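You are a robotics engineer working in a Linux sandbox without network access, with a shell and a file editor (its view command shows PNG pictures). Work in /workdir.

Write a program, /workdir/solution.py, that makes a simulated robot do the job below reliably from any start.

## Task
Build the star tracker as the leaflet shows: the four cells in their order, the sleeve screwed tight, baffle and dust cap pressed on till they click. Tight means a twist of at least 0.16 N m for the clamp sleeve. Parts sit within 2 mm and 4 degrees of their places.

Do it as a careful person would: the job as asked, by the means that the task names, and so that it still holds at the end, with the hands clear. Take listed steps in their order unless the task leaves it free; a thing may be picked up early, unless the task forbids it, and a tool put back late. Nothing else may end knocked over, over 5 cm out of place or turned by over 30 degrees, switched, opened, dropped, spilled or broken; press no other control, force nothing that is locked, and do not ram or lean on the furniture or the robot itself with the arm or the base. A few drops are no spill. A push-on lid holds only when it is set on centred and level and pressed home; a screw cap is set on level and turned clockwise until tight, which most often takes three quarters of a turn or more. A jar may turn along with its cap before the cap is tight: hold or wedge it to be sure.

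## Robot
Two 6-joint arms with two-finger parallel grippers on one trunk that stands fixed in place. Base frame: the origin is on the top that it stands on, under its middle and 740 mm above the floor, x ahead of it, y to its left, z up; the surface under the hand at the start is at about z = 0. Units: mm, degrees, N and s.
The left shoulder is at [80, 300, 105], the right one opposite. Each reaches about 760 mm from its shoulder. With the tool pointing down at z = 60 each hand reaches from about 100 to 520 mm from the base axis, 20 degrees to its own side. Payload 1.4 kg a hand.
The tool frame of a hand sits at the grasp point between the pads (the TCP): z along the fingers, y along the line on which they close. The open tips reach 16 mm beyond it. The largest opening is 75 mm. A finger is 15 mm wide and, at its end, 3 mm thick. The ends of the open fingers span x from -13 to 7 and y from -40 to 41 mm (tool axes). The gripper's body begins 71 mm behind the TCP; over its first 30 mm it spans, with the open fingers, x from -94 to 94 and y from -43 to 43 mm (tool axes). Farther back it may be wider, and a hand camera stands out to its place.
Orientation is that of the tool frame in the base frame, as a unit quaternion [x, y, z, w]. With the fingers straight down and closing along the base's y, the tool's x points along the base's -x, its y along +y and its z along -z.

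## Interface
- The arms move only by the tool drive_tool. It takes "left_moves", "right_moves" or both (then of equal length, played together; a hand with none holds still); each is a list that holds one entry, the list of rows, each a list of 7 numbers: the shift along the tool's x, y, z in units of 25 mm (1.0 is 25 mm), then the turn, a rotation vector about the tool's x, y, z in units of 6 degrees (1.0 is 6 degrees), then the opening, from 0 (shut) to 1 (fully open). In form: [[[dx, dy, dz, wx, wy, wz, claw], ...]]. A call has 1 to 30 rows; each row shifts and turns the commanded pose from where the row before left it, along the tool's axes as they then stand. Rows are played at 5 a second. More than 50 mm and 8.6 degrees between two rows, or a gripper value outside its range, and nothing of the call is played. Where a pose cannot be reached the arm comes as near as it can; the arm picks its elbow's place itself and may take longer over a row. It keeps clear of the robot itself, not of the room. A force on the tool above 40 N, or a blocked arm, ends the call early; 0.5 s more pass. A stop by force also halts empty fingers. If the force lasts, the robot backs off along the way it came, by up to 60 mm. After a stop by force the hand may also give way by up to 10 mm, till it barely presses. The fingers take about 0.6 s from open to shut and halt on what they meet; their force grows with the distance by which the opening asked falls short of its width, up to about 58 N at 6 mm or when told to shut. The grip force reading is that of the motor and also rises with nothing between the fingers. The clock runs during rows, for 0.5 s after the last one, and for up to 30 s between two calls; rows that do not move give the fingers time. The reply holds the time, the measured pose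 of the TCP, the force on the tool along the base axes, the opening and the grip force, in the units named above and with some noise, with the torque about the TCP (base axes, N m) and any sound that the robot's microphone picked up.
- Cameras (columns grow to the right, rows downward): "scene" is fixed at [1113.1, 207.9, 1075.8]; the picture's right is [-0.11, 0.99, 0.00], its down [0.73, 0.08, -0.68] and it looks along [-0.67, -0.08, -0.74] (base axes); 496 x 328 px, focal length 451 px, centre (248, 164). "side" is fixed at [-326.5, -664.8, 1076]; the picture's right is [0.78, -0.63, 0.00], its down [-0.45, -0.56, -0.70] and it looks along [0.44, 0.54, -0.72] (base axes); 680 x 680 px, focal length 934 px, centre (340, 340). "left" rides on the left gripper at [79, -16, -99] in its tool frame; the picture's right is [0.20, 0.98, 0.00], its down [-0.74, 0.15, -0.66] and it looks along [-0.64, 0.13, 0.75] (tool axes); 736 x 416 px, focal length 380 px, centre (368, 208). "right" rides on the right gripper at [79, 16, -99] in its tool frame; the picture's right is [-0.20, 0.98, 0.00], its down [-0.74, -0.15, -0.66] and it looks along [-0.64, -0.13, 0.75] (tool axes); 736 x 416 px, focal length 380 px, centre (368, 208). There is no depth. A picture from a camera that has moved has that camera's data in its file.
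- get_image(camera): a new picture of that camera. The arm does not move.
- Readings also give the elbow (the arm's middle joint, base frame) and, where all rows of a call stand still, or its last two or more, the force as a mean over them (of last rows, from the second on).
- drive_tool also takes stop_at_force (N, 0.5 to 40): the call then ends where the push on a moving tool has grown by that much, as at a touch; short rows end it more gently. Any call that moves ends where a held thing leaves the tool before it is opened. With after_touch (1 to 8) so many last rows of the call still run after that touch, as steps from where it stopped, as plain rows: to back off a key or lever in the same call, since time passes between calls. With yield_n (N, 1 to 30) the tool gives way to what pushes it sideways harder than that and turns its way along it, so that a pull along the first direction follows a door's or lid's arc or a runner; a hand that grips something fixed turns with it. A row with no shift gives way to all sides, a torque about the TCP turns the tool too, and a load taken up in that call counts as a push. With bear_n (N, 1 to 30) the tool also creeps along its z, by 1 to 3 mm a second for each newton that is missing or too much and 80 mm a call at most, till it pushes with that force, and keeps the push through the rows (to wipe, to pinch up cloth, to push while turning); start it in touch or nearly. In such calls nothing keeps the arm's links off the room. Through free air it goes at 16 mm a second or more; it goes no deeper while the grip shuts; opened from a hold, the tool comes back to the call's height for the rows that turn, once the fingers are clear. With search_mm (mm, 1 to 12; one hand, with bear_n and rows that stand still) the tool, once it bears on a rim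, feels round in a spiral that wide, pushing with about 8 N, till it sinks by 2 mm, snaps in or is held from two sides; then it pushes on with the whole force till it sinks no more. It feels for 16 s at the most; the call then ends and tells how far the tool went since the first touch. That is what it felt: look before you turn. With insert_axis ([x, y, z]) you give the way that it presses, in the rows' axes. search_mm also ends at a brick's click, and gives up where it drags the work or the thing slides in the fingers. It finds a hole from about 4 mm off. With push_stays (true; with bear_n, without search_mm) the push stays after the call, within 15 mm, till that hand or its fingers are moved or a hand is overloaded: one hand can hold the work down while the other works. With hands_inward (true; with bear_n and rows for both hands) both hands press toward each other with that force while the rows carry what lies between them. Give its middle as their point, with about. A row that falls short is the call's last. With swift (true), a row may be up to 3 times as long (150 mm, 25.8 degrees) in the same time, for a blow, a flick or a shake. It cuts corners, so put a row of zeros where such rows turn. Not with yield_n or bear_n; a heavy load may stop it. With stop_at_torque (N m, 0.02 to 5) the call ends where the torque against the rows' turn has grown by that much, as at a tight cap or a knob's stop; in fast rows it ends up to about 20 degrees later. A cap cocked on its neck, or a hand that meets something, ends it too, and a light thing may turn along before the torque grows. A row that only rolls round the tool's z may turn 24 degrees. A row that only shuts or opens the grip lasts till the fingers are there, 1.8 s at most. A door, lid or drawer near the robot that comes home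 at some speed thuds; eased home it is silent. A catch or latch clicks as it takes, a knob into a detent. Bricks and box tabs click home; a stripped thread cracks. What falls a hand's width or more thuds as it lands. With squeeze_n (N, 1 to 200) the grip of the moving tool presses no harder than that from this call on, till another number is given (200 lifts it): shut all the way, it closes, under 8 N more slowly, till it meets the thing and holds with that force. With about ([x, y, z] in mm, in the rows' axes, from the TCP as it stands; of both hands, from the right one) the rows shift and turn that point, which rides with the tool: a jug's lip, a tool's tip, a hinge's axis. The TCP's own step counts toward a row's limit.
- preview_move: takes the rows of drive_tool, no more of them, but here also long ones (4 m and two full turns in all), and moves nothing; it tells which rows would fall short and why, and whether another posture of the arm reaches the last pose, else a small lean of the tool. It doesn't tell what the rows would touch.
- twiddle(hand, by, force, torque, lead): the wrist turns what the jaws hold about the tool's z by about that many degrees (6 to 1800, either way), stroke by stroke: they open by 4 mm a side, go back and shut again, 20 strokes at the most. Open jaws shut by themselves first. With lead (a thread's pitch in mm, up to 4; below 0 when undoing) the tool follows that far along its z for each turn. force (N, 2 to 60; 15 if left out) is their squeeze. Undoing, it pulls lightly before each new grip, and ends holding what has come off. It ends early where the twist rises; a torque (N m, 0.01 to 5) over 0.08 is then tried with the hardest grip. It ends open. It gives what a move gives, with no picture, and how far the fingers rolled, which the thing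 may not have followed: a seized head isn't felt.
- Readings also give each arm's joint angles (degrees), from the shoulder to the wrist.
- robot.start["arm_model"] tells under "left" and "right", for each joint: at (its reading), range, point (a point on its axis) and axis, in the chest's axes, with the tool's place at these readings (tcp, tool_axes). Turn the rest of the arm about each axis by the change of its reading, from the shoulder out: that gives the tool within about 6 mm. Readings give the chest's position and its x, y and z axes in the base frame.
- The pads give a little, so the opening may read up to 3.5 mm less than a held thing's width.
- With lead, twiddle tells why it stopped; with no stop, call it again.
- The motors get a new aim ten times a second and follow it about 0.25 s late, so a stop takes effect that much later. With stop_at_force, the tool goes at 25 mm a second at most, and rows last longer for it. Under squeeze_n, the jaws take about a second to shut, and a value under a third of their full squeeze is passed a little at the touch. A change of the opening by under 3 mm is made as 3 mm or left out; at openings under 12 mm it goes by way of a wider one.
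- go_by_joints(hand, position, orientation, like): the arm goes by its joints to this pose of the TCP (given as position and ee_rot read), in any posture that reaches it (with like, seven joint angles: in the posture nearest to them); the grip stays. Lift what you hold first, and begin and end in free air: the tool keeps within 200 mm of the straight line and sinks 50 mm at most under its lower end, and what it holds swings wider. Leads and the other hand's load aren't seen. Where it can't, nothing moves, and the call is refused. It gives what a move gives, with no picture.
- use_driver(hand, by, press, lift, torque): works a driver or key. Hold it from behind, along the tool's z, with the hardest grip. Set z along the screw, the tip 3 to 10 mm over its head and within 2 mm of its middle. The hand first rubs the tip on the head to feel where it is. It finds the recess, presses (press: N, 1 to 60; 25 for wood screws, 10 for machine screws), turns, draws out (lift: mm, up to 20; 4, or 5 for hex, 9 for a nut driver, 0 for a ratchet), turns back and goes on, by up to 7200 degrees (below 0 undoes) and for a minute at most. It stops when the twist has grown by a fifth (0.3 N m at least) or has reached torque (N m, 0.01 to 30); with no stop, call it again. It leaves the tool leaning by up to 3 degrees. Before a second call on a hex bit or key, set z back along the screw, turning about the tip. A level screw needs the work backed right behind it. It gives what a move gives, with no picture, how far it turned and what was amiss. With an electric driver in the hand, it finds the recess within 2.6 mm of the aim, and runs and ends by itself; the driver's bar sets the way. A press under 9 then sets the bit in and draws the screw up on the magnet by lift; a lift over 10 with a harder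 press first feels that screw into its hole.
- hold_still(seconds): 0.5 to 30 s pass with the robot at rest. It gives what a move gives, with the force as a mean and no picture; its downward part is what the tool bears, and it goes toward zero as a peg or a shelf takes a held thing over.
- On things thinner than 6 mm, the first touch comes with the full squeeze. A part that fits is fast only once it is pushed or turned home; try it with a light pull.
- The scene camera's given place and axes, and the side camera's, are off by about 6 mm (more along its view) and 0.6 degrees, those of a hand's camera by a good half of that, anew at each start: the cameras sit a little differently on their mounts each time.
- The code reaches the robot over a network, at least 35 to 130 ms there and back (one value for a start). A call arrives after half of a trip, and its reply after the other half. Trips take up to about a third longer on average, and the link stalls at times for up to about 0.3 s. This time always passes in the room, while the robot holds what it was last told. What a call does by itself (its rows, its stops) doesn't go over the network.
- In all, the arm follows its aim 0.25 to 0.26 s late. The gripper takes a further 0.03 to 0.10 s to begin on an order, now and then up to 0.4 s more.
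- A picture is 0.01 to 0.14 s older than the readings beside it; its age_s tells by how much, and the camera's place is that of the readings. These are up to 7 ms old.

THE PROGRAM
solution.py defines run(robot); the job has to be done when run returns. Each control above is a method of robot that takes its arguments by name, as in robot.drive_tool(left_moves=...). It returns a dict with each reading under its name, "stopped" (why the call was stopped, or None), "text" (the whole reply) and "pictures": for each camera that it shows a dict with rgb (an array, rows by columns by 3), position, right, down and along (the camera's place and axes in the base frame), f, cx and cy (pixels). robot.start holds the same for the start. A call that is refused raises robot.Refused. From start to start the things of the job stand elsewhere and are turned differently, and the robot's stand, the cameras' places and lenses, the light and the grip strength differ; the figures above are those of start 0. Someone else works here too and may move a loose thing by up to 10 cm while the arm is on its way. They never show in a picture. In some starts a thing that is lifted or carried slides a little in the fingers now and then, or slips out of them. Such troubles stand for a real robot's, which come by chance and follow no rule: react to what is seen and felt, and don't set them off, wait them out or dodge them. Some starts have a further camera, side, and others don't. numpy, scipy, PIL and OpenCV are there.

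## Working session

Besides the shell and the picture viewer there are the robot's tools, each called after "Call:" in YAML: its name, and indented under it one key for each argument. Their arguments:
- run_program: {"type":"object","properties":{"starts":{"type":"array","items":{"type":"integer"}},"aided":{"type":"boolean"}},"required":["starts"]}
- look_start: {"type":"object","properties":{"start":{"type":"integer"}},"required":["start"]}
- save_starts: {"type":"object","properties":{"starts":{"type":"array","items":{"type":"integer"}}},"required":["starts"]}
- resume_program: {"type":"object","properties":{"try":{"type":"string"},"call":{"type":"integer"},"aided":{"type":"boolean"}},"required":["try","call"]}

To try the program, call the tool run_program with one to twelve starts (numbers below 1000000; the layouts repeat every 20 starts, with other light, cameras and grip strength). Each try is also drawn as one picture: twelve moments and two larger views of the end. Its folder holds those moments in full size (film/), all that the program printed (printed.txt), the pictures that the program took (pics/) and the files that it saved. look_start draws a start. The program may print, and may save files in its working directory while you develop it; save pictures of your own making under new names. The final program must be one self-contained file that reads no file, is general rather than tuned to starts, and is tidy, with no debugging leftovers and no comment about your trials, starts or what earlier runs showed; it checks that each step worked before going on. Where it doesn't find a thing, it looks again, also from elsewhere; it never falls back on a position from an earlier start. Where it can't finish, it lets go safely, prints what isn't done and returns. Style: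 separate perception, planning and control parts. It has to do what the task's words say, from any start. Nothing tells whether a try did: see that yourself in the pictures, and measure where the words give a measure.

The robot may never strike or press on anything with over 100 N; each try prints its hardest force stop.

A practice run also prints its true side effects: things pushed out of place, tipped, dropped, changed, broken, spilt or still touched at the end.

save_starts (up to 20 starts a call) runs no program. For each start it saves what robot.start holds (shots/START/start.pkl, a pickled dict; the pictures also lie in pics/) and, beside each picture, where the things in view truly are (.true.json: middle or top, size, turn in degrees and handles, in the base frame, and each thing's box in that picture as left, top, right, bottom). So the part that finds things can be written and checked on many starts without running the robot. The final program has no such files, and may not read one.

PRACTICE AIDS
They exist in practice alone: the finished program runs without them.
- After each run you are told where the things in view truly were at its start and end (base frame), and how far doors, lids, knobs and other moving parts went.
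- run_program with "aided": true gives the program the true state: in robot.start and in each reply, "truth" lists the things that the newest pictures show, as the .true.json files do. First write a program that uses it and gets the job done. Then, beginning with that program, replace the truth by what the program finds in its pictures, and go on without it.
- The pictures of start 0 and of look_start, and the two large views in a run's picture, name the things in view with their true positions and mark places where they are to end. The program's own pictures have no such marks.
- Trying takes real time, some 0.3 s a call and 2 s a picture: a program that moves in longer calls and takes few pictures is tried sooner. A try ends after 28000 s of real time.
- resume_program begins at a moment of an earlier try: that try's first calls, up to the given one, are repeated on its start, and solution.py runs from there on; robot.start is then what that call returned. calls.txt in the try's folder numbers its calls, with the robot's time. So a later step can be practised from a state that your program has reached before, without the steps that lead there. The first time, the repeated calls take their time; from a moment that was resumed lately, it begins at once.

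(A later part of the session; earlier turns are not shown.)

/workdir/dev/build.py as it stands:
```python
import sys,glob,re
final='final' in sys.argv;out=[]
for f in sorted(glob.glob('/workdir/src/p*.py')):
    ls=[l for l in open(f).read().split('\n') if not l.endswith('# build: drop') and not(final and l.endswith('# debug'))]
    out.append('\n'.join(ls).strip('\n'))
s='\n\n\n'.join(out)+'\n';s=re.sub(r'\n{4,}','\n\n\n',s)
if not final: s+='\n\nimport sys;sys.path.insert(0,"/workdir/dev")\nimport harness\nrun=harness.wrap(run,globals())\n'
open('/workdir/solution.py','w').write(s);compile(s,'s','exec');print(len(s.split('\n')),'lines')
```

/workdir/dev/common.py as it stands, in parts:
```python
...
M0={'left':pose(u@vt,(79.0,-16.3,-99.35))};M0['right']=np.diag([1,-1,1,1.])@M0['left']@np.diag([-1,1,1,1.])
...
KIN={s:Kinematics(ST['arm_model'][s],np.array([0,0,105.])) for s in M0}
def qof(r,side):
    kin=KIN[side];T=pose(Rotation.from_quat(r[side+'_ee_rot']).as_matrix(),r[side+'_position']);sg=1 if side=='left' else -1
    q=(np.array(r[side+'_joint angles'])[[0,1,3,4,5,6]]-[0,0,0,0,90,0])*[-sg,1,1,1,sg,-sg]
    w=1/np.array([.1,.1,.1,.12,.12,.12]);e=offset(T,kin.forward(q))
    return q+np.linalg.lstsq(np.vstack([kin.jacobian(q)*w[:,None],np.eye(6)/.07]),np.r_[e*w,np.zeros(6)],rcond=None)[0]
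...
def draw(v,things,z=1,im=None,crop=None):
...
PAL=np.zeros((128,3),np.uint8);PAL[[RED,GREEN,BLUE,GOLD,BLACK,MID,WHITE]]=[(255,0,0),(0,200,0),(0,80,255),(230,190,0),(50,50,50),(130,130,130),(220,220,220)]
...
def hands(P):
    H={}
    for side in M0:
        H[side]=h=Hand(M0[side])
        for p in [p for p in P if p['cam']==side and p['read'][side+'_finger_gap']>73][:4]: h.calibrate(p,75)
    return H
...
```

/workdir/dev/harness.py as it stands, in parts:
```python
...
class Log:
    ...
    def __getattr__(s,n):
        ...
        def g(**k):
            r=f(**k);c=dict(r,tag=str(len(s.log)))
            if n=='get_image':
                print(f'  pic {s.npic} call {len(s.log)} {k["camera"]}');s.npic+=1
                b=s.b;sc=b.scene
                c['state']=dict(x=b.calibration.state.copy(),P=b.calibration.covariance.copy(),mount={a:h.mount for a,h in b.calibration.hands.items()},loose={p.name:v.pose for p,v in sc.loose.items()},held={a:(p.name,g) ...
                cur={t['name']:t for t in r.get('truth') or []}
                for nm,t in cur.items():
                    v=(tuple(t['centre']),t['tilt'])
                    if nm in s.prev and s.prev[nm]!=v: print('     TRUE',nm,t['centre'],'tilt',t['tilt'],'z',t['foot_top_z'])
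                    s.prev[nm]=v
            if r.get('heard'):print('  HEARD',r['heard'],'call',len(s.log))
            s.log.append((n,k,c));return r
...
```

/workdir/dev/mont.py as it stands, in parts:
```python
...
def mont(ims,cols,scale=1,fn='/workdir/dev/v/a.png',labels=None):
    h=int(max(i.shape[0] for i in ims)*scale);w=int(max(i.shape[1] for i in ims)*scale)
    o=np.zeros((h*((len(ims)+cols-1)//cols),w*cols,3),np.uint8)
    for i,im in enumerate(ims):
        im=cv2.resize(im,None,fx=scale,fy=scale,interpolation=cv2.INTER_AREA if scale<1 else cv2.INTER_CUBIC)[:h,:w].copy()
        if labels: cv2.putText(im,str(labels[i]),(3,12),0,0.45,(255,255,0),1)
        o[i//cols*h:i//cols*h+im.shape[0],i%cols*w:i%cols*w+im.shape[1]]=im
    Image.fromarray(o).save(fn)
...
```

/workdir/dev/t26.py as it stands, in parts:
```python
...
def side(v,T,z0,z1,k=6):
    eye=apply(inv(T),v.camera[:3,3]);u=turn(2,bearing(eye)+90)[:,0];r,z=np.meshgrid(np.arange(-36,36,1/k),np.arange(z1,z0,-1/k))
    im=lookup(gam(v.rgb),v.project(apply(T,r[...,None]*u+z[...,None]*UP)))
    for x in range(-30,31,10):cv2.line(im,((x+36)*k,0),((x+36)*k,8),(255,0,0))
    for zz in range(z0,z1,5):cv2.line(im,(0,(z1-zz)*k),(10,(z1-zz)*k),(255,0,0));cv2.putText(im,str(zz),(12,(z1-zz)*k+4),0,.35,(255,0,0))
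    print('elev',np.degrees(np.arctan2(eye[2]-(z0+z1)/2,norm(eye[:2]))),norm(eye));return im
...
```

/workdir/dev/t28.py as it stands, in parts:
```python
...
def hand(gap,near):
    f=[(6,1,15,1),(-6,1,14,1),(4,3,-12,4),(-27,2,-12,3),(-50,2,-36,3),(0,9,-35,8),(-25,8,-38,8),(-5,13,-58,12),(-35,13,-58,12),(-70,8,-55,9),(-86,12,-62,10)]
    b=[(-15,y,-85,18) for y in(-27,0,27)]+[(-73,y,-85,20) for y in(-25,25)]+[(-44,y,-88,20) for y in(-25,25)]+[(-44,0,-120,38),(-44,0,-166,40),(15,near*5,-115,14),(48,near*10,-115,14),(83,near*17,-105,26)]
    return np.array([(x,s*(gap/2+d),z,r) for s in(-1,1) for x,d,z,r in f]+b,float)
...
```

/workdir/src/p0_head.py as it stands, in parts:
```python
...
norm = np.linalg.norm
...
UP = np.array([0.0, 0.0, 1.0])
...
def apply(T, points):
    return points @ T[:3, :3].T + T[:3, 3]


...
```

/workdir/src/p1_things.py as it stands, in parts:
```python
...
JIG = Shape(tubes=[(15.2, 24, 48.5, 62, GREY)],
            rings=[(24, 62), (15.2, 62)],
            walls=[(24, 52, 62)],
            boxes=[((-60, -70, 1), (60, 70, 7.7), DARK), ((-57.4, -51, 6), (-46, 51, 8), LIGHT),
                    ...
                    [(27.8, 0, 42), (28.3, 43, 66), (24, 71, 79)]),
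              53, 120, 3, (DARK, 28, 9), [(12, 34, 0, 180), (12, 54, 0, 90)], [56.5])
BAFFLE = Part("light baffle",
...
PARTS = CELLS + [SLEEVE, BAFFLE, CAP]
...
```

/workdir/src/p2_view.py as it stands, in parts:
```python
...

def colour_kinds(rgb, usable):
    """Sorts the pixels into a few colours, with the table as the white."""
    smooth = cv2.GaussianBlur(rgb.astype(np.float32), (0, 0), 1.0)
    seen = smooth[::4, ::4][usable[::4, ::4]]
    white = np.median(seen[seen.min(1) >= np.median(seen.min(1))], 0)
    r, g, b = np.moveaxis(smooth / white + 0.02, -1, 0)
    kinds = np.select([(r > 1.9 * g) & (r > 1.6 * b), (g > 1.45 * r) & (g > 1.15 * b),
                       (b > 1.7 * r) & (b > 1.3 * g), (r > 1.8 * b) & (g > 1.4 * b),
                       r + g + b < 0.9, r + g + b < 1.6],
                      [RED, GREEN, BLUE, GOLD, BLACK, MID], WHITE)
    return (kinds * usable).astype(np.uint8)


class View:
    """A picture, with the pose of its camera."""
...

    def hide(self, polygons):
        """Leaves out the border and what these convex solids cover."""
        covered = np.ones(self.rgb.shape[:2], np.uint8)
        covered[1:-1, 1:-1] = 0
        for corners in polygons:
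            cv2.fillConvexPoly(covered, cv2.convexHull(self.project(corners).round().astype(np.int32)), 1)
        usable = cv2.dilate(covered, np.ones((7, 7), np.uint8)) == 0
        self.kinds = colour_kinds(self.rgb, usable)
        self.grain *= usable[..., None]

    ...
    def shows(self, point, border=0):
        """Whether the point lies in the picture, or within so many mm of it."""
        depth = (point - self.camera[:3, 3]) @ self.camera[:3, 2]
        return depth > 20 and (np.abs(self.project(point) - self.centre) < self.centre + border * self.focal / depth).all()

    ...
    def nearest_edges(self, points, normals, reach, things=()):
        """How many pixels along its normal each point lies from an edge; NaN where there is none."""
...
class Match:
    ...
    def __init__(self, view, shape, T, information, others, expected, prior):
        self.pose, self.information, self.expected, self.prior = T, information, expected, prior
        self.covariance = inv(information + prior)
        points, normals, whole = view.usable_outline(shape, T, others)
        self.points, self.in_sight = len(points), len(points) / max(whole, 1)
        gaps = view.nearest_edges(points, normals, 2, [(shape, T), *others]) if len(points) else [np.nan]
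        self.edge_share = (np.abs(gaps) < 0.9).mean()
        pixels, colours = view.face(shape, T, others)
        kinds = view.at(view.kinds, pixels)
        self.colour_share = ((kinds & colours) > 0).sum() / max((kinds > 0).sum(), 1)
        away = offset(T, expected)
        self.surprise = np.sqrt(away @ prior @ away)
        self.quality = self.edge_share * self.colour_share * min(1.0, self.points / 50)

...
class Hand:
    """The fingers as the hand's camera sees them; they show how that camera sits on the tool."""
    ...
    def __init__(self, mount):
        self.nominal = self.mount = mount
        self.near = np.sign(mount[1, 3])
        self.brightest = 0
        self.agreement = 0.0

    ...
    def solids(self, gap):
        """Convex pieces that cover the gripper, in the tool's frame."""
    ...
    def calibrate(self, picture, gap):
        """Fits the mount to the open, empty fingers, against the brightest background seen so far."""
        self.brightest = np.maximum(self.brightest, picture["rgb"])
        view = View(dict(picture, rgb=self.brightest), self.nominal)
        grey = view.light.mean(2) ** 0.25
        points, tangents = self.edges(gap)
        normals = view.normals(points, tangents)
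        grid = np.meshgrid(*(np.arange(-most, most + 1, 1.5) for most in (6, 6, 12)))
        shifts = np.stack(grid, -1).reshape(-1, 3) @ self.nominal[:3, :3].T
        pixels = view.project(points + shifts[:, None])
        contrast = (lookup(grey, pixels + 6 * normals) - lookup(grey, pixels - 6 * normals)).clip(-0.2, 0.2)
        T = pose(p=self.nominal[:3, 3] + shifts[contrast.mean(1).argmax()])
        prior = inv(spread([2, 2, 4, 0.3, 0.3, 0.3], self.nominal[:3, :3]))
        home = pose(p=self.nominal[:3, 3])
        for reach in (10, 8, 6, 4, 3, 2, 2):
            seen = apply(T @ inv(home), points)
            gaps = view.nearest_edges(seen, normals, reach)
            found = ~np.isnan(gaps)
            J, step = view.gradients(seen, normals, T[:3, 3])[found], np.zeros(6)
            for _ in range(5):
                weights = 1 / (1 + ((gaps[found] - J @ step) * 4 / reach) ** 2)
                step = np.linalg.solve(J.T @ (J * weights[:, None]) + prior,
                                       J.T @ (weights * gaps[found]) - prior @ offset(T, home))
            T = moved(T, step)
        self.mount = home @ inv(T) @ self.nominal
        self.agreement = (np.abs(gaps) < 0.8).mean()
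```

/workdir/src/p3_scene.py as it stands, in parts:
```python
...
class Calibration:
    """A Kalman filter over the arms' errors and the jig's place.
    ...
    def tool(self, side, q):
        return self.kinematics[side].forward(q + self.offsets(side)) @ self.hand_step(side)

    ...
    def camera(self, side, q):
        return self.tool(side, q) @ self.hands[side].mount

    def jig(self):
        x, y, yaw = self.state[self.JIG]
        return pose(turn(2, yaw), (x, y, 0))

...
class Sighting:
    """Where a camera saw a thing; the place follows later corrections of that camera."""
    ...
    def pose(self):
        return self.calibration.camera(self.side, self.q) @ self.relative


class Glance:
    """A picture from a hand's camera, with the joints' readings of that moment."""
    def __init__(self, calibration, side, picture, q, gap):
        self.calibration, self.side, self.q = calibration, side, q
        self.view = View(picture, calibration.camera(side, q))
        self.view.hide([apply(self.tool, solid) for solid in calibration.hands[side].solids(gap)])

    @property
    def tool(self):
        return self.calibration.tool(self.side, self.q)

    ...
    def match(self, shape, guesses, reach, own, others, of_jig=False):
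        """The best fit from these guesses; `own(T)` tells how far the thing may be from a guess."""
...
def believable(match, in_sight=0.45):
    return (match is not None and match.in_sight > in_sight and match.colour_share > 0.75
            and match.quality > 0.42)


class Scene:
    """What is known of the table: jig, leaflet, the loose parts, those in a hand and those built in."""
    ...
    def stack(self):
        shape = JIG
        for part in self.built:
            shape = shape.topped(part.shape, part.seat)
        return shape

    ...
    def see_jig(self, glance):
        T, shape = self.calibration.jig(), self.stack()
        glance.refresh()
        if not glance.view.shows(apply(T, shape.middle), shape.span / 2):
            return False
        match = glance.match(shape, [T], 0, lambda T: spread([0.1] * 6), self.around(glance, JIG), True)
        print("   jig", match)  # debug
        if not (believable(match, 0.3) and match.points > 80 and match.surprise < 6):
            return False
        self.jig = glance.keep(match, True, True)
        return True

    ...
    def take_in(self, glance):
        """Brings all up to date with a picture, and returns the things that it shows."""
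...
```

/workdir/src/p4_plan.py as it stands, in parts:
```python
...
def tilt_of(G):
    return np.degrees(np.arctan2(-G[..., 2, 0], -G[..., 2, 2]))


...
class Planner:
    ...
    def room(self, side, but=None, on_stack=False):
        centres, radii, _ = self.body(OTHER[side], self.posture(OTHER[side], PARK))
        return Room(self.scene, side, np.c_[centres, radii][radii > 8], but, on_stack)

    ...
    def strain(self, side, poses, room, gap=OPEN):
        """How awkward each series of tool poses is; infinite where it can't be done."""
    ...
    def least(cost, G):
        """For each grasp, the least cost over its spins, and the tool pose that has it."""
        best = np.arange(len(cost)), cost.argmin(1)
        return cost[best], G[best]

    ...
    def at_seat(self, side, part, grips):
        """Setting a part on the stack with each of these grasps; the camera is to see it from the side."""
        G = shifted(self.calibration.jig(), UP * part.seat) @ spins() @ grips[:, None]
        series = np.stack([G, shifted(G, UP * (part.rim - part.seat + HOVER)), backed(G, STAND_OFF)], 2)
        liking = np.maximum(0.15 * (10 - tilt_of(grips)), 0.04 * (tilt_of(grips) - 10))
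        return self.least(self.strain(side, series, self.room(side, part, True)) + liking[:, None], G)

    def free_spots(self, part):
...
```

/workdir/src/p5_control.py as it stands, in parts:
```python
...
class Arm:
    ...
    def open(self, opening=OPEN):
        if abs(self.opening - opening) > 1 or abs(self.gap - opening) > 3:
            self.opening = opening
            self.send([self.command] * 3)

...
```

```bash
cd /workdir && grep -n "" runs/023_start41/out.txt | sed -n '20,210p' | cut -c1-170
```

```text
20:   found clamp sleeve [ 457.    92.5   21.4 -114.9   20.4  116.8] [n247 sight1.00 e0.92 c0.99 s3.6]
21:   found aperture cell [224.5 218.3   0.2   0.    0.    0. ] [n149 sight1.00 e0.84 c1.00 s0.2]
22:   found thick lens cell [ 402.2 -127.6   -0.9    0.1    0.1   -0. ] [n154 sight1.00 e0.83 c0.93 s0.7]
23:   found filter cell [ 113.1 -142.7   -0.4    0.1    0.     0. ] [n136 sight0.92 e0.76 c0.98 s0.6]
24:   found thin lens cell [ 268.3 -281.8   -0.8   -0.1    0.1    0. ] [n152 sight1.00 e0.79 c0.93 s1.0]
25:   found dust cap [305.8 285.6  -2.1   0.4   0.3  -0. ] [n172 sight1.00 e0.80 c0.91 s1.6]
26:   found light baffle [253.5  52.6   2.   -0.   -0.    0. ] [n171 sight0.80 e0.79 c0.94 s1.8]
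27:survey [np.float64(0.98), np.float64(0.98)] [] [ -0.1   0.1  -0.    1.6  -0.6  -2.5   0.6  -0.4  -0.1  -0.3  -0.2  -0.   -0.9  -0.6   0.7   2.5   0.5   0.3   0.2   0.2
28:== filter cell 0 36.1
29:fetch filter cell (np.float64(4.77066432825969), 'left', np.int64(27))
30:   angle 14 75.0 [-82.7  36.6  78.   50.1  -1.4   9.5]
31:route left 0.0 1 651 649
32:  pic 10 call 26 left
33:   jig [n96 sight0.30 e0.93 c0.86 s3.3]
34:  pic 11 call 28 left
35:  pic 12 call 36 left
36:     TRUE filter cell [124.0, -139.0, 45.0] tilt 1 z [36.0, 54.0]
37:   held [n124 sight0.84 e0.58 c0.97 s0.6]
38:   jig [n78 sight0.26 e0.91 c0.90 s1.2]
39:route left 3.0 1 129 118
40:  pic 13 call 38 left
41:     TRUE filter cell [281.0, -79.0, 93.0] tilt 0 z [84.0, 102.0]
42:   held [n125 sight0.84 e0.59 c0.97 s0.9]
43:   jig [n148 sight0.52 e0.80 c0.93 s2.7]
44:   miss 65.5 [ 1.1  0.1 18.9] 1.2 grip [   4.9    0.    27.8 -120.2 -120.9   13.1]
45:  pic 14 call 44 left
46:     TRUE filter cell [280.0, -79.0, 72.0] tilt 2 z [63.0, 81.0]
47:   held [n125 sight0.84 e0.57 c0.99 s0.5]
48:   jig [n140 sight0.55 e0.81 c0.97 s1.2]
49:   miss 65.5 [-0.4  0.6 -1.6] 1.1 grip [   5.2   -0.    27.3 -119.8 -120.4   13.8]
50:  pic 15 call 49 left
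51:     TRUE filter cell [280.0, -80.0, 66.0] tilt 1 z [57.0, 75.0]
52:   held [n124 sight0.84 e0.65 c0.98 s0.5]
53:   jig [n135 sight0.55 e0.80 c0.95 s1.0]
54:   miss 57.0 [0.3 0.  1.1] 0.8 grip [   5.4   -0.    27.  -119.4 -120.    14.3]
55:   miss 57 [0.3 0.  1.1] 0.8 grip [   5.4   -0.    27.  -119.4 -120.    14.3]
56:  pic 16 call 52 left
57:     TRUE filter cell [280.0, -80.0, 66.0] tilt 0 z [57.0, 74.0]
58:   jig [n134 sight0.50 e0.78 c0.95 s0.9]
59:   seated? [n149 sight1.00 e0.68 c0.97 s0.6] [n149 sight1.00 e0.72 c0.98 s0.3]
60:   sits filter cell [ 0.6 -0.1  0.2] 0.6
61:== thick lens cell 0 85.9
62:fetch thick lens cell (np.float64(0.2609743997201798), 'right', np.int64(27))
63:   angle 14 75.0 [27.5 23.8 98.2 41.4  0.5 -3.8]
64:  pic 17 call 55 right
65:  pic 18 call 57 right
66:   jig None
67:  pic 19 call 63 right
68:     TRUE thick lens cell [408.0, -126.0, 49.0] tilt 1 z [35.0, 62.0]
69:   held [n115 sight0.75 e0.60 c0.99 s1.9]
70:route right 3.0 1 167 153
71:  pic 20 call 65 right
72:     TRUE thick lens cell [279.0, -81.0, 109.0] tilt 2 z [96.0, 123.0]
73:   held [n113 sight0.74 e0.66 c0.99 s2.1]
74:   jig [n216 sight0.59 e0.69 c0.95 s2.0]
75:   miss 77.5 [-1.3 -1.5 20.6] 1.8 grip [   1.    -0.1   22.4   42.6 -160.3   -5.4]
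76:  pic 21 call 68 right
77:     TRUE thick lens cell [281.0, -80.0, 90.0] tilt 0 z [77.0, 103.0]
78:   held [n113 sight0.74 e0.65 c0.98 s2.2]
79:   jig [n197 sight0.59 e0.64 c0.94 s1.8]
80:   miss 77.5 [ 1.2 -0.5  0.8] 0.6 grip [   1.1   -0.1   22.3   42.5 -160.3   -5.5]
81:  pic 22 call 73 right
82:     TRUE thick lens cell [280.0, -80.0, 88.0] tilt 1 z [75.0, 101.0]
83:   held [n113 sight0.74 e0.66 c0.98 s2.2]
84:   jig [n184 sight0.62 e0.61 c0.94 s1.3]
85:   miss 77.5 [-0.6 -0.7 -0.9] 0.8 grip [   1.1   -0.1   22.3   42.5 -160.2   -5.6]
86:  pic 23 call 77 right
87:     TRUE thick lens cell [280.0, -79.0, 88.0] tilt 0 z [75.0, 100.0]
88:   held [n113 sight0.74 e0.66 c0.98 s2.2]
89:   jig [n185 sight0.61 e0.64 c0.96 s1.2]
90:   miss 77.5 [-0.2  0.2 -1.6] 0.5 grip [   1.1   -0.1   22.3   42.5 -160.2   -5.5]
91:  pic 24 call 81 right
92:     TRUE thick lens cell [280.0, -80.0, 82.0] tilt 0 z [69.0, 94.0]
93:   held [n113 sight0.74 e0.65 c0.97 s2.2]
94:   jig [n178 sight0.61 e0.61 c0.95 s0.4]
95:   miss 69.0 [-0.7 -0.2  1.1] 0.4 grip [   1.1   -0.1   22.2   42.5 -160.3   -5.6]
96:   miss 69 [-0.7 -0.2  1.1] 0.4 grip [   1.1   -0.1   22.2   42.5 -160.3   -5.6]
97:  pic 25 call 84 right
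98:   jig [n151 sight0.49 e0.67 c0.95 s1.5]
99:   seated? [n154 sight1.00 e0.67 c0.96 s1.2] [n156 sight1.00 e0.65 c0.96 s0.3]
100:   sits thick lens cell [-0.1  0.   0. ] 1.7
101:== aperture cell 0 126.6
102:fetch aperture cell (np.float64(0.8302252314828247), 'right', np.int64(29))
103:   angle 28 75.0 [73.2 47.2 62.3 40.   1.3 -2.8]
104:  pic 26 call 86 right
105:  pic 27 call 88 right
106:  pic 28 call 95 right
107:     TRUE aperture cell [232.0, 218.0, 54.0] tilt 0 z [46.0, 62.0]
108:   held [n120 sight0.82 e0.47 c0.91 s1.3]
109:   slid? [n112 sight0.77 e0.45 c0.98 s2.4]
110:route right 3.0 1 413 410
111:  pic 29 call 97 right
112:     TRUE aperture cell [280.0, -78.0, 129.0] tilt 0 z [121.0, 137.0]
113:   held [n120 sight0.82 e0.44 c0.91 s1.3]
114:   slid? [n120 sight0.82 e0.47 c0.91 s1.5]
115:   jig [n185 sight0.39 e0.53 c0.95 s2.3]
116:TROUBLE the aperture cell is not seen in the hand
117:== aperture cell 1 144.5
118:  pic 30 call 98 right
119:   held [n121 sight0.82 e0.48 c0.92 s1.3]
120:   slid? [n120 sight0.82 e0.47 c0.91 s0.3]
121:   jig [n186 sight0.39 e0.50 c0.95 s1.3]
122:  pic 31 call 100 right
123:     TRUE aperture cell [279.0, -81.0, 118.0] tilt 2 z [109.0, 127.0]
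124:   held [n120 sight0.82 e0.48 c0.92 s1.3]
125:   slid? [n120 sight0.82 e0.47 c0.91 s0.3]
126:   jig [n217 sight0.50 e0.50 c0.93 s1.3]
127:   miss 97.5 [-0.2 -1.8 13. ] 0.7 grip [   8.    -0.1   24.1   95.7 -124.2  -23.2]
128:  pic 32 call 106 right
129:     TRUE aperture cell [279.0, -80.0, 105.0] tilt 1 z [96.0, 114.0]
130:   held [n120 sight0.82 e0.47 c0.91 s1.3]
131:   slid? [n119 sight0.81 e0.50 c0.91 s1.5]
132:   jig [n212 sight0.54 e0.51 c0.96 s0.7]
133:   miss 97.5 [-0.8 -0.9 -0.4] 0.4 grip [   8.1   -0.1   24.1   95.6 -124.1  -23.2]
134:  pic 33 call 111 right
135:     TRUE aperture cell [281.0, -79.0, 106.0] tilt 1 z [97.0, 114.0]
136:   held [n120 sight0.82 e0.48 c0.92 s1.4]
137:   slid? [n120 sight0.82 e0.53 c0.91 s2.0]
138:   jig [n216 sight0.54 e0.45 c0.91 s0.8]
139:TROUBLE the jig is not seen
140:== aperture cell 2 160.7
141:  pic 34 call 113 right
142:     TRUE aperture cell [278.0, -81.0, 119.0] tilt 1 z [110.0, 127.0]
143:   held [n120 sight0.82 e0.47 c0.91 s1.3]
144:   slid? [n120 sight0.82 e0.51 c0.91 s1.5]
145:   jig [n219 sight0.51 e0.49 c0.92 s0.6]
146:route right 2.2 1 77 70
147:  pic 35 call 115 right
148:     TRUE aperture cell [281.0, -82.0, 122.0] tilt 1 z [113.0, 131.0]
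149:   held [n120 sight0.82 e0.45 c0.92 s1.3]
150:   slid? [n123 sight0.84 e0.53 c0.83 s1.2]
151:   jig [n226 sight0.52 e0.55 c0.90 s2.1]
152:TROUBLE the aperture cell is not seen in the hand
153:== aperture cell 3 165.3
154:  pic 36 call 117 right
155:     TRUE aperture cell [280.0, -83.0, 122.0] tilt 1 z [113.0, 131.0]
156:   held [n120 sight0.82 e0.47 c0.92 s1.3]
157:   slid? [n123 sight0.84 e0.53 c0.83 s1.2]
158:   jig [n232 sight0.54 e0.56 c0.92 s1.5]
159:  pic 37 call 119 right
160:     TRUE aperture cell [280.0, -81.0, 123.0] tilt 1 z [114.0, 132.0]
161:   held [n120 sight0.82 e0.48 c0.91 s1.3]
162:   slid? [n120 sight0.82 e0.48 c0.91 s0.0]
163:   jig [n235 sight0.53 e0.51 c0.96 s0.9]
164:   miss 97.5 [-0.1 -1.4 17.7] 0.2 grip [   8.    -0.1   24.2   95.7 -124.2  -23.2]
165:  pic 38 call 122 right
166:     TRUE aperture cell [280.0, -80.0, 106.0] tilt 1 z [97.0, 115.0]
167:   held [n121 sight0.82 e0.47 c0.91 s1.3]
168:   slid? [n121 sight0.82 e0.47 c0.91 s0.0]
169:   jig [n239 sight0.61 e0.55 c0.87 s1.0]
170:   miss 97.5 [-0.2 -0.4  0.7] 0.3 grip [   8.1   -0.1   24.2   95.7 -124.2  -23.2]
171:  pic 39 call 125 right
172:     TRUE aperture cell [280.0, -80.0, 98.0] tilt 1 z [89.0, 106.0]
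173:   held [n120 sight0.82 e0.48 c0.93 s1.8]
174:   slid? [n120 sight0.82 e0.51 c0.93 s0.4]
175:   jig [n221 sight0.60 e0.48 c0.92 s0.8]
176:   miss 89.0 [ 0.1 -0.   1.4] 0.9 grip [   7.8   -0.3   23.9   96.2 -125.2  -23.1]
177:   miss 89 [ 0.1 -0.   1.4] 0.9 grip [   7.8   -0.3   23.9   96.2 -125.2  -23.1]
178:  pic 40 call 128 right
179:     TRUE aperture cell [280.0, -80.0, 97.0] tilt 0 z [89.0, 105.0]
180:   jig [n165 sight0.46 e0.62 c0.90 s1.6]
181:   seated? [n149 sight1.00 e0.65 c0.97 s0.7] [n149 sight1.00 e0.62 c0.97 s0.2]
182:   sits aperture cell [-0.6  0.1  0.9] 0.6
183:== thin lens cell 0 177.1
184:fetch thin lens cell (np.float64(0.7983146283973688), 'right', np.int64(27))
185:   angle 14 75.0 [  4.7 -11.1 136.5  39.   -4.9  18.1]
186:route right 10.7 1 280 275
187:  pic 41 call 130 right
188:  pic 42 call 132 right
189:  pic 43 call 137 right
190:     TRUE thin lens cell [282.0, -283.0, 52.0] tilt 1 z [41.0, 62.0]
191:   held [n119 sight0.79 e0.65 c0.99 s0.7]
192:route right 3.0 2 298 284
193:  pic 44 call 139 right
194:     TRUE thin lens cell [281.0, -80.0, 135.0] tilt 1 z [124.0, 145.0]
195:   held [n119 sight0.79 e0.66 c0.99 s0.7]
196:   jig [n295 sight0.61 e0.68 c0.92 s1.8]
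197:   miss 108.5 [ 0.4 -0.5 16.9] 0.3 grip [   3.4   -0.2   24.1  -21.4 -164.1    2.4]
198:  pic 45 call 145 right
199:     TRUE thin lens cell [280.0, -79.0, 118.0] tilt 0 z [107.0, 128.0]
200:   held [n118 sight0.79 e0.62 c0.99 s0.7]
201:   jig [n294 sight0.64 e0.65 c0.95 s1.0]
202:   miss 108.5 [-0.2 -0.2  0. ] 0.4 grip [   3.4   -0.2   24.1  -21.4 -164.1    2.3]
203:  pic 46 call 150 right
204:     TRUE thin lens cell [280.0, -80.0, 111.0] tilt 1 z [101.0, 121.0]
205:   held [n119 sight0.79 e0.66 c0.99 s0.6]
206:   jig [n288 sight0.64 e0.61 c0.96 s1.4]
207:   miss 100.0 [ 0.2 -0.3  1.4] 0.7 grip [   3.3   -0.3   24.3  -21.4 -164.2    2.2]
208:   miss 100 [ 0.2 -0.3  1.4] 0.7 grip [   3.3   -0.3   24.3  -21.4 -164.2    2.2]
209:  pic 47 call 153 right
210:     TRUE thin lens cell [281.0, -80.0, 110.0] tilt 0 z [100.0, 120.0]
```

```bash
cd /workdir && grep -n "" runs/023_start41/out.txt | sed -n '211,262p' | cut -c1-170; cat > dev/rp.py <<'E'
import sys,glob,pickle,time;sys.path[:0]=['/workdir/dev','/workdir/src']
from common import qof,gam,draw,PAL,KIN,M0,mont
from p6_task import *
np.set_printoptions(suppress=True,linewidth=200,precision=1)
BY={p.name:p for p in PARTS}
def load(run):
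    d=glob.glob(f'/workdir/runs/{run}*')[0];log=pickle.load(open(d+'/log.pkl','rb'));out=[];last=None
    for i,(n,k,r) in enumerate(log):
        if 'left_position' in r:last=r
        if n=='get_image':
            s=k['camera'];out.append(dict(pic=r['pictures'][s],side=s,read=last,truth={t['name']:t for t in r.get('truth') or []},state=r['state'],i=i,q=qof(last,s),gap=last[s+'_finger_gap']))
    return out
def restore(p):
    st=p['state'];H={s:Hand(M0[s]) for s in M0}
    for s in H:H[s].mount=st['mount'][s]
    cal=Calibration(KIN,H);cal.state=st['x'].copy();cal.covariance=st['P'].copy();sc=Scene(cal);S=lambda T:Sighting(cal,p['side'],p['q'],T)
    sc.loose={BY[n]:S(T) for n,T in st['loose'].items()};sc.held={a:(BY[n],g) for a,(n,g) in st['held'].items()};sc.built=[BY[n] for n in st['built']];sc.fallen={BY[n] for n in st['fallen']};sc.taken_as=st['taken'];sc.leaflet=st['leaflet']
    sc.jig=None if st['jig'] is None else S(st['jig']);return sc,Glance(cal,p['side'],p['pic'],p['q'],p['gap'])
def things(sc,g):
    th=[(p.shape,s.pose) for p,s in sc.loose.items()]+([(sc.stack(),sc.jig.pose)] if sc.jig else [])+[(p.shape,g.tool@G) for a,(p,G) in sc.held.items() if a==g.side]
    return [t for t in th if g.view.shows(apply(t[1],t[0].middle),t[0].span)]
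def show(run,idx,z=1,crop=None,cols=2,redo=True):
    P=load(run);ims=[]
    for i in idx:
        sc,g=restore(P[i]);print('pic',i)
        if redo:sc.take_in(g)
        im=draw(g.view,things(sc,g),z)
        ims.append(im if crop is None else im[crop[2]*z:crop[3]*z,crop[0]*z:crop[1]*z])
    mont(ims,cols,labels=list(idx))
if __name__=='__main__':
    a=sys.argv;show(a[1],eval(a[2]),int(a[3]) if len(a)>3 else 1,eval(a[4]) if len(a)>4 else None,int(a[5]) if len(a)>5 else 2)
E
cd dev && python3 rp.py 023 "[14,21,33,45]" 3 "(230,500,0,230)" 2 >/dev/null
```

```text
211:   jig [n242 sight0.55 e0.63 c0.89 s1.4]
212:   seated? [n151 sight1.00 e0.68 c0.95 s1.0] [n152 sight1.00 e0.68 c0.95 s0.2]
213:   sits thin lens cell [-0.1 -0.5  0.4] 1.5
214:== clamp sleeve 0 207.5
215:fetch clamp sleeve (np.float64(9.3379022840135), 'right', np.int64(73))
216:   angle 70 75.0 [ 59.2  52.5  57.5  50.1 -18.2 -97. ]
217:route right 1.0 1 322 320
218:  pic 48 call 155 right
219:  pic 49 call 157 right
220:  pic 50 call 165 right
221:     TRUE clamp sleeve [428.0, 111.0, 57.0] tilt 89 z [26.0, 88.0]
222:   held [n127 sight0.80 e0.86 c1.00 s1.5]
223:route right 3.0 1 614 612
224:  pic 51 call 167 right
225:     TRUE clamp sleeve [274.0, -83.0, 176.0] tilt 1 z [136.0, 216.0]
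226:   held [n125 sight0.80 e0.82 c1.00 s1.6]
227:TROUBLE the jig is not seen
228:== clamp sleeve 1 230.0
229:  pic 52 call 169 right
230:     TRUE clamp sleeve [271.0, -86.0, 174.0] tilt 2 z [133.0, 215.0]
231:   held [n127 sight0.80 e0.80 c1.00 s1.6]
232:route right 3.0 1 117 105
233:  pic 53 call 171 right
234:     TRUE clamp sleeve [277.0, -79.0, 172.0] tilt 2 z [132.0, 212.0]
235:   held [n127 sight0.80 e0.83 c0.99 s1.4]
236:TROUBLE the jig is not seen
237:== clamp sleeve 2 233.2
238:  pic 54 call 173 right
239:     TRUE clamp sleeve [277.0, -81.0, 177.0] tilt 2 z [137.0, 218.0]
240:   held [n125 sight0.80 e0.83 c0.99 s1.6]
241:route right 3.0 1 202 194
242:  pic 55 call 175 right
243:     TRUE clamp sleeve [280.0, -76.0, 181.0] tilt 1 z [141.0, 221.0]
244:   held [n126 sight0.79 e0.94 c1.00 s1.5]
245:TROUBLE the jig is not seen
246:== clamp sleeve 3 235.7
247:  pic 56 call 176 right
248:   held [n127 sight0.79 e0.91 c1.00 s1.5]
249:route right 0.2 1 395 369
250:  pic 57 call 178 right
251:     TRUE clamp sleeve [273.0, -83.0, 185.0] tilt 1 z [145.0, 225.0]
252:   held [n124 sight0.79 e0.88 c1.00 s1.7]
253:TROUBLE the jig is not seen
254:== clamp sleeve 4 239.2
255:  pic 58 call 179 right
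256:     TRUE clamp sleeve [272.0, -82.0, 185.0] tilt 1 z [145.0, 226.0]
257:   held [n124 sight0.79 e0.91 c1.00 s1.7]
258:  pic 59 call 181 right
259:     TRUE clamp sleeve [280.0, -81.0, 180.0] tilt 1 z [140.0, 220.0]
260:   held [n124 sight0.79 e0.84 c1.00 s1.7]
261:TROUBLE the jig is not seen
262:== clamp sleeve 5 240.7
```

View /workdir/dev/v/a.png

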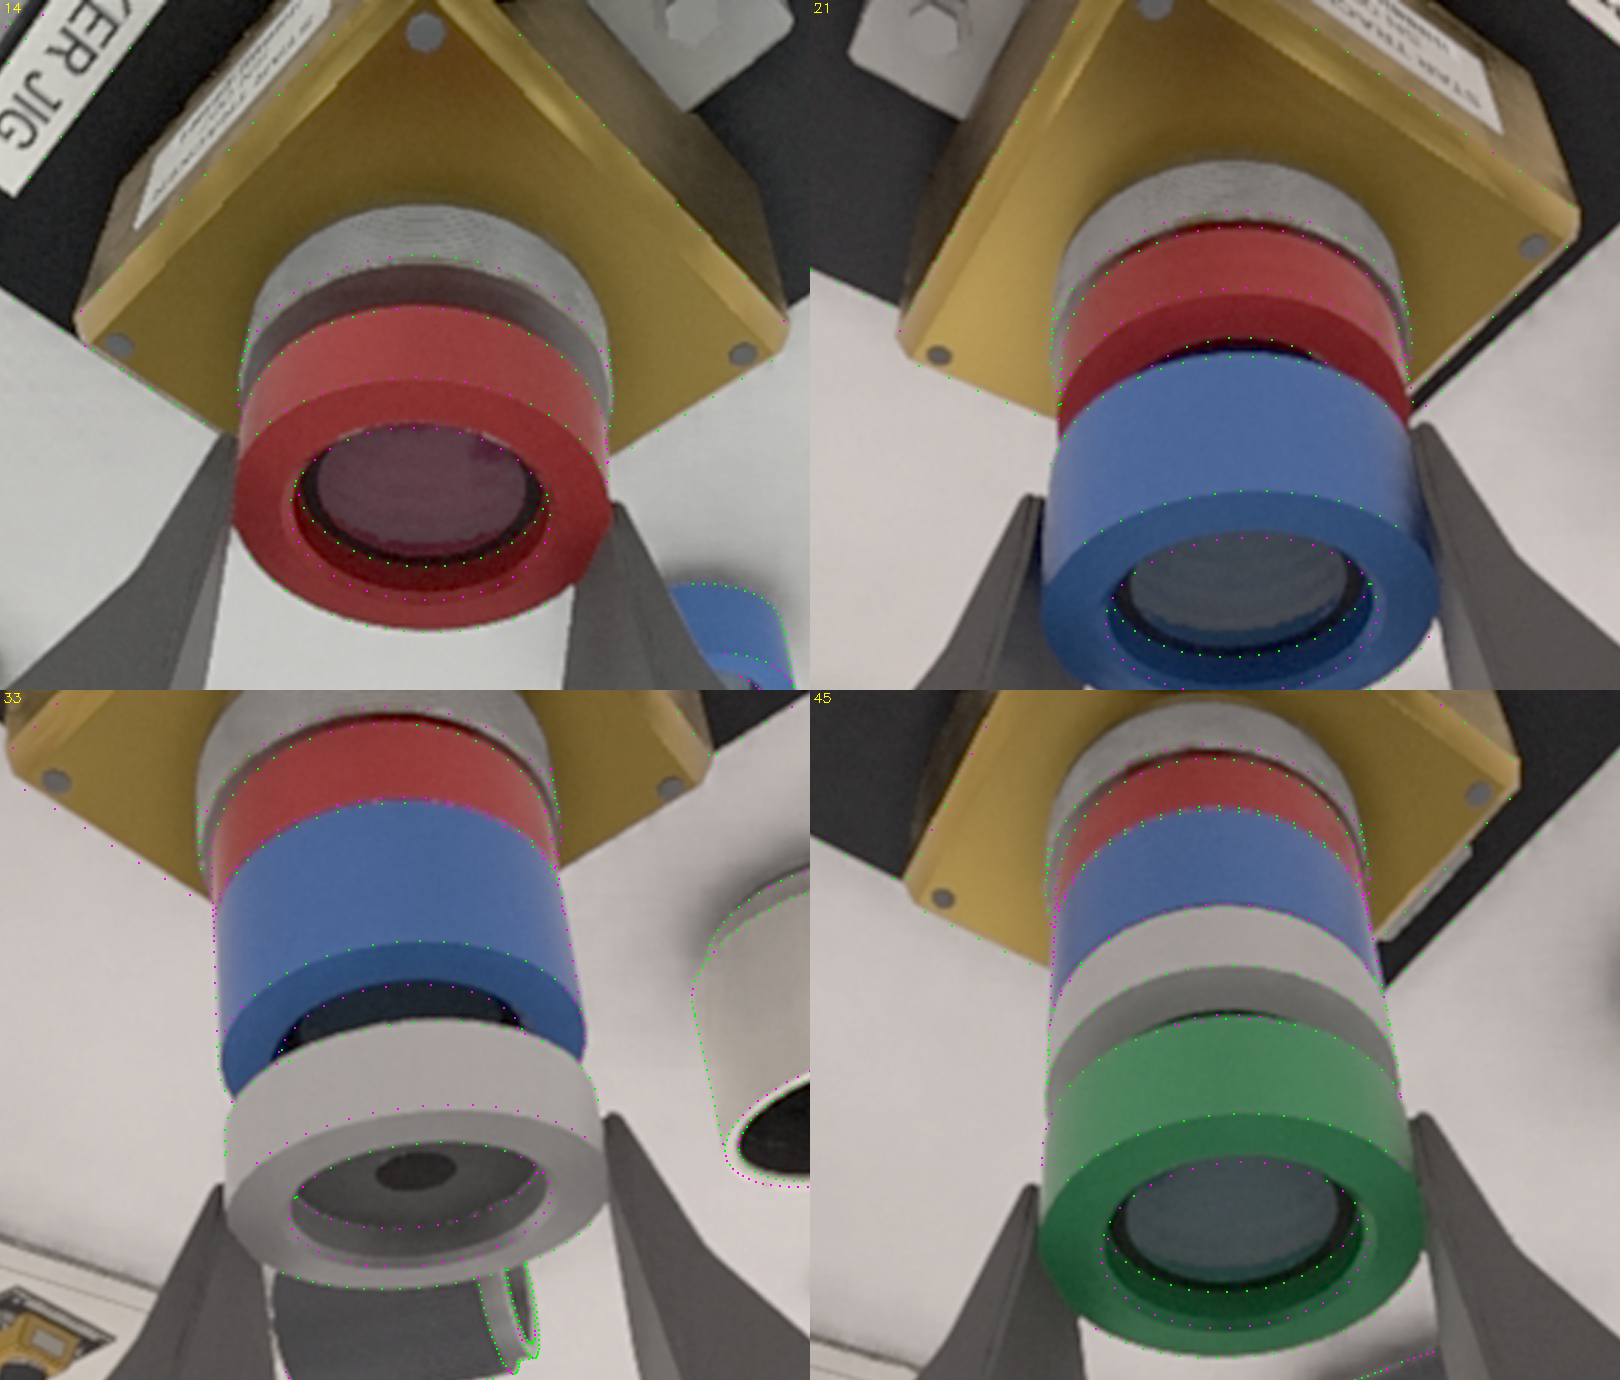

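```bash
cd /workdir && python3 - <<'E'
p='/workdir/src/p2_view.py';s=open(p).read()
s=s.replace('''        gaps = view.nearest_edges(points, normals, 2, [(shape, T), *others]) if len(points) else [np.nan]
        self.edge_share = (np.abs(gaps) < 0.9).mean()
''','''        gaps = view.nearest_edges(points, normals, 2.5, [(shape, T), *others]) if len(points) else [np.nan]
        close = np.maximum(0.9, 0.55 * view.focal / norm(points - view.camera[:3, 3], axis=1))
        self.edge_share = (np.abs(gaps) < close).sum() / max(len(points), 1)
''')
open(p,'w').write(s)
p='/workdir/src/p3_scene.py';s=open(p).read()
s=s.replace("if not glance.view.shows(apply(T, shape.middle), shape.span / 2):","if not any(glance.view.shows(apply(T, k * shape.middle), 20) for k in (0.5, 1, 2)):")
s=s.replace("believable(match, 0.3) and match.points > 80","believable(match, 0.0) and match.points > 60")
s=s.replace("pose(p=(0, 0, 8)) @ grip","pose(p=(0, 0, 8)) @ grip")
open(p,'w').write(s)
p='/workdir/src/p1_things.py';s=open(p).read()
s=s.replace("rings=[(24, 62), (15.2, 62)],\n            walls=[(24, 52, 62)],","rings=[(24, 62), (15.2, 62), (24, 48.6)],\n            walls=[(24, 50, 62)],")
open(p,'w').write(s)
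E
python3 dev/build.py; cd dev && python3 rp.py 023 "[51,53,55,50]" 1 | cut -c1-150
```

```text
1801 lines
pic 51
   held [n125 sight0.80 e0.93 c1.00 s1.6]
   jig None
pic 53
   held [n127 sight0.80 e0.94 c0.99 s1.4]
   jig None
pic 55
   held [n126 sight0.79 e0.98 c1.00 s1.5]
   jig None
pic 50
   held [n127 sight0.80 e0.92 c1.00 s1.5]
```

View /workdir/dev/v/a.png

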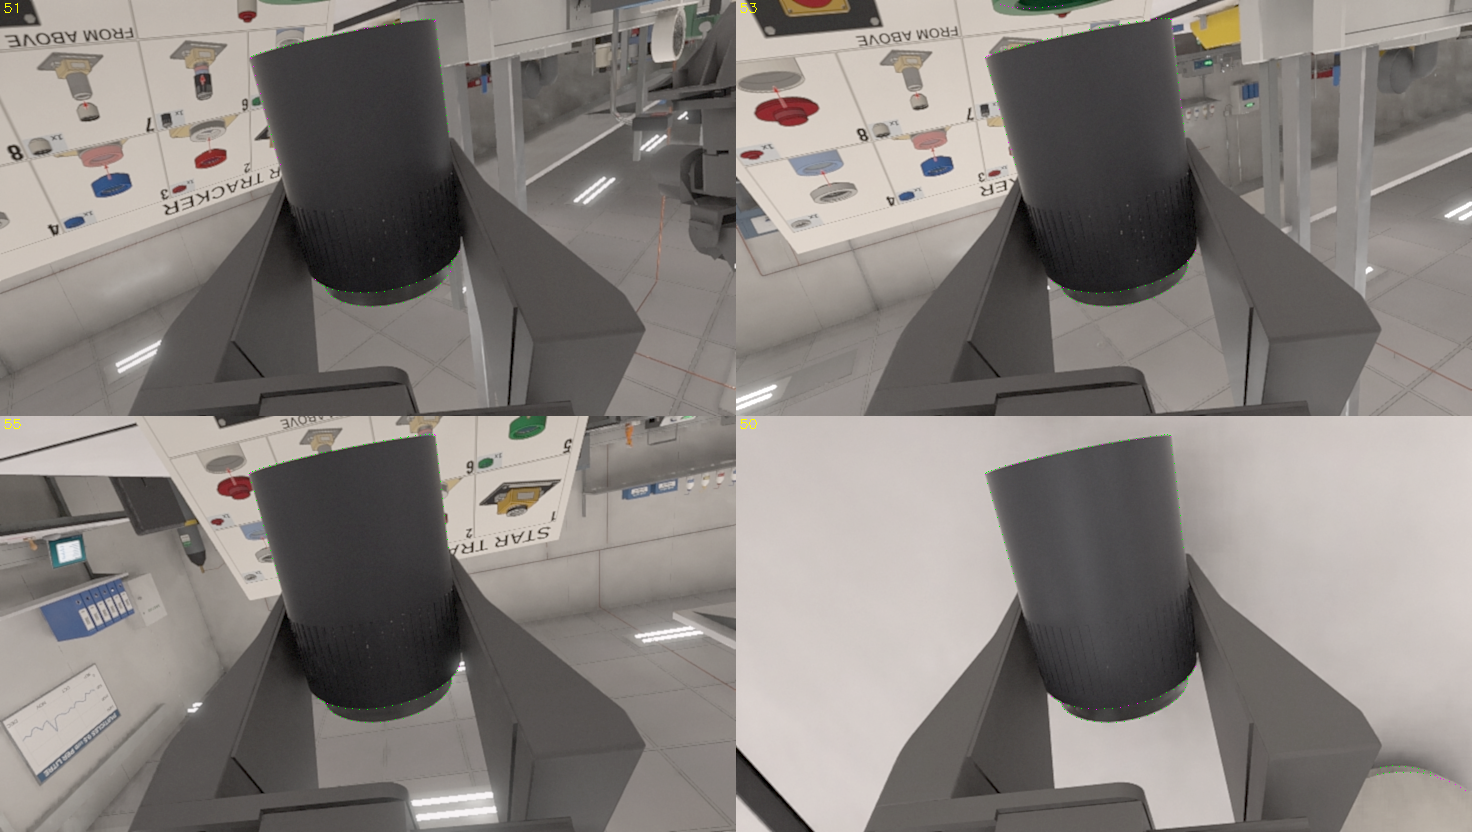

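```bash
cd /workdir/dev && python3 - <<'E'
from rp import *
P=load('023')
for i,p in enumerate(P):
    if i%3:continue
    sc,g=restore(p);sm=cv2.GaussianBlur(g.view.rgb.astype(np.float32),(0,0),1.);seen=sm[::4,::4][g.view.kinds[::4,::4]>0];print(i,p['side'],np.median(seen[seen.min(1)>=np.median(seen.min(1))],0),np.percentile(seen.min(1),[20,50,90]))
E
```

```text
0 left [183.3 183.  178.7] [161.2 174.6 181.3]
3 left [177.3 177.1 172.8] [ 86.7 165.8 176.1]
6 right [187.6 176.1 170.8] [154.  163.6 176. ]
9 right [204.3 191.5 185.7] [ 88.3 167.  197.4]
12 left [172.  172.  167.4] [111.  157.3 176. ]
15 left [176.9 176.5 171.7] [ 39.  160.3 179.2]
18 right [180.1 167.9 159.3] [129.8 153.4 167.7]
21 right [171.9 161.  155.4] [ 28.5 140.7 166.1]
24 right [187.7 176.1 169.9] [ 31.6 152.8 181.2]
27 right [173.3 162.6 157.7] [ 92.5 147.9 169.3]
30 right [182.5 170.6 162.9] [ 55.4 149.9 175.7]
33 right [175.5 164.4 158.6] [ 61.2 143.3 172.3]
36 right [190.1 177.5 169.3] [ 68.5 160.9 179.3]
39 right [165.7 155.1 150.2] [ 43.6 139.3 156.4]
42 right [181.3 170.3 165.1] [140.  156.9 170.5]
45 right [169.  158.3 153.2] [ 42.2 141.1 163. ]
48 right [175.2 164.4 159.3] [124.  153.4 164.9]
51 right [127.6 119.5 111.6] [ 27.9  75.4 142.5]
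54 right [136.  127.1 118.8] [ 30.5  81.5 152.9]
57 right [133.9 125.  116.8] [ 29.3  79.1 151.7]
60 right [140.1 130.9 122.8] [ 28.7  78.8 152.2]
63 right [124.8 116.5 111.2] [ 32.5  78.  166.4]
66 right [133.8 124.5 116.1] [ 26.5  74.5 141.8]
```

```bash
cd /workdir && python3 - <<'E'
p='/workdir/src/p2_view.py';s=open(p).read()
s=s.replace('''def colour_kinds(rgb, usable):
    """Sorts the pixels into a few colours, with the table as the white."""
    smooth = cv2.GaussianBlur(rgb.astype(np.float32), (0, 0), 1.0)
    seen = smooth[::4, ::4][usable[::4, ::4]]
    white = np.median(seen[seen.min(1) >= np.median(seen.min(1))], 0)
    r, g, b = np.moveaxis(smooth / white + 0.02, -1, 0)
    kinds = np.select(''','''def colour_kinds(rgb, white):
    """Sorts the pixels into a few colours."""
    r, g, b = np.moveaxis(cv2.GaussianBlur(rgb.astype(np.float32), (0, 0), 1.0) / white + 0.02, -1, 0)
    kinds = np.select(''').replace("return (kinds * usable).astype(np.uint8)","return kinds.astype(np.uint8)")
s=s.replace("def hide(self, polygons):","def hide(self, polygons, white):").replace("colour_kinds(self.rgb, usable)","colour_kinds(self.rgb, white) * usable")
s=s.replace('''        self.brightest = 0
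''','''        self.brightest, self.white = 0, None
''').replace('''        view = View(dict(picture, rgb=self.brightest), self.nominal)
''','''        self.white = 0.96 * np.median(self.brightest[:len(self.brightest) // 2], (0, 1))
        view = View(dict(picture, rgb=self.brightest), self.nominal)
''').replace("against the brightest background seen so far.","against the brightest background so far: the table.")
open(p,'w').write(s)
p='/workdir/src/p3_scene.py';s=open(p).read()
s=s.replace('''        self.view.hide([apply(self.tool, solid) for solid in calibration.hands[side].solids(gap)])
''','''        hand = calibration.hands[side]
        self.view.hide([apply(self.tool, solid) for solid in hand.solids(gap)], hand.white)
''')
open(p,'w').write(s)
p='/workdir/src/p1_things.py';s=open(p).read()
s=s.replace("[(12, 34, 0, 180), (12, 54, 0, 90)]","[(8, 26, 20, 90), (12, 40, 40, 180), (12, 54, 0, 60)]")
open(p,'w').write(s)
p='/workdir/src/p4_plan.py';s=open(p).read()
s=s.replace('''        liking = np.maximum(0.15 * (10 - tilt_of(grips)), 0.04 * (tilt_of(grips) - 10))
        return self.least(self.strain(side, series, self.room(side, part, True)) + liking[:, None], G)
''','''        cameras = grips @ self.calibration.hands[side].mount
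        toward = cameras[:, :3, 3] * [1, 1, 0]
        under = 22 * toward / norm(toward, axis=1, keepdims=True) - 28 * UP - cameras[:, :3, 3]
        _, down, along = np.einsum("nij,ni->jn", cameras[:, :3, :3], under)
        cost = (np.maximum(0.15 * (10 - tilt_of(grips)), 0.04 * (tilt_of(grips) - 10))
                + 150 * np.maximum(-down / along - 0.54, 0))
        return self.least(self.strain(side, series, self.room(side, part, True)) + cost[:, None], G)
''').replace("the camera is to see it from the side.","the camera is to see the stack under it.")
open(p,'w').write(s)
p='/workdir/dev/harness.py';s=open(p).read()
s=s.replace("c['state']=dict(","c['state']=dict(white={a:h.white for a,h in b.calibration.hands.items()},")
open(p,'w').write(s)
p='/workdir/dev/rp.py';s=open(p).read()
s=s.replace("H[s].mount=st['mount'][s]","H[s].mount=st['mount'][s];H[s].white=st.get('white',{}).get(s,np.array([180.,172,166]))")
open(p,'w').write(s)
E
cd dev; export OMP_NUM_THREADS=1 OPENBLAS_NUM_THREADS=1; (python3 t34.py 0 > /tmp/a.txt & python3 t34.py 1 > /tmp/b.txt; wait; sort -n /tmp/a.txt /tmp/b.txt | awk '{printf "%s:%s  ",$1,$7}'); python3 build.py
```

```text
0:r44@-91R(l1)  1:l13@-49(r1)  2:r14@-49(r1)  3:l45@-105R(r1)  4:l22@63(r1)  5:linf@105R(r1)  6:l48@-49R(r1)  7:r23@70(r1)  8:rinf@84nR(l2)  9:r66@56nR(r1)  10:r24@-70(l2)  11:r43@98R(l2)  12:l14@56(r1)  13:r47@-49n(r2)  14:l14@63(r1)  15:l17@63(r2)  16:l13@-49(l2)  17:l20@-70(r1)  18:l25@70(r1)  19:r14@-49(r1)  1805 lines
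```

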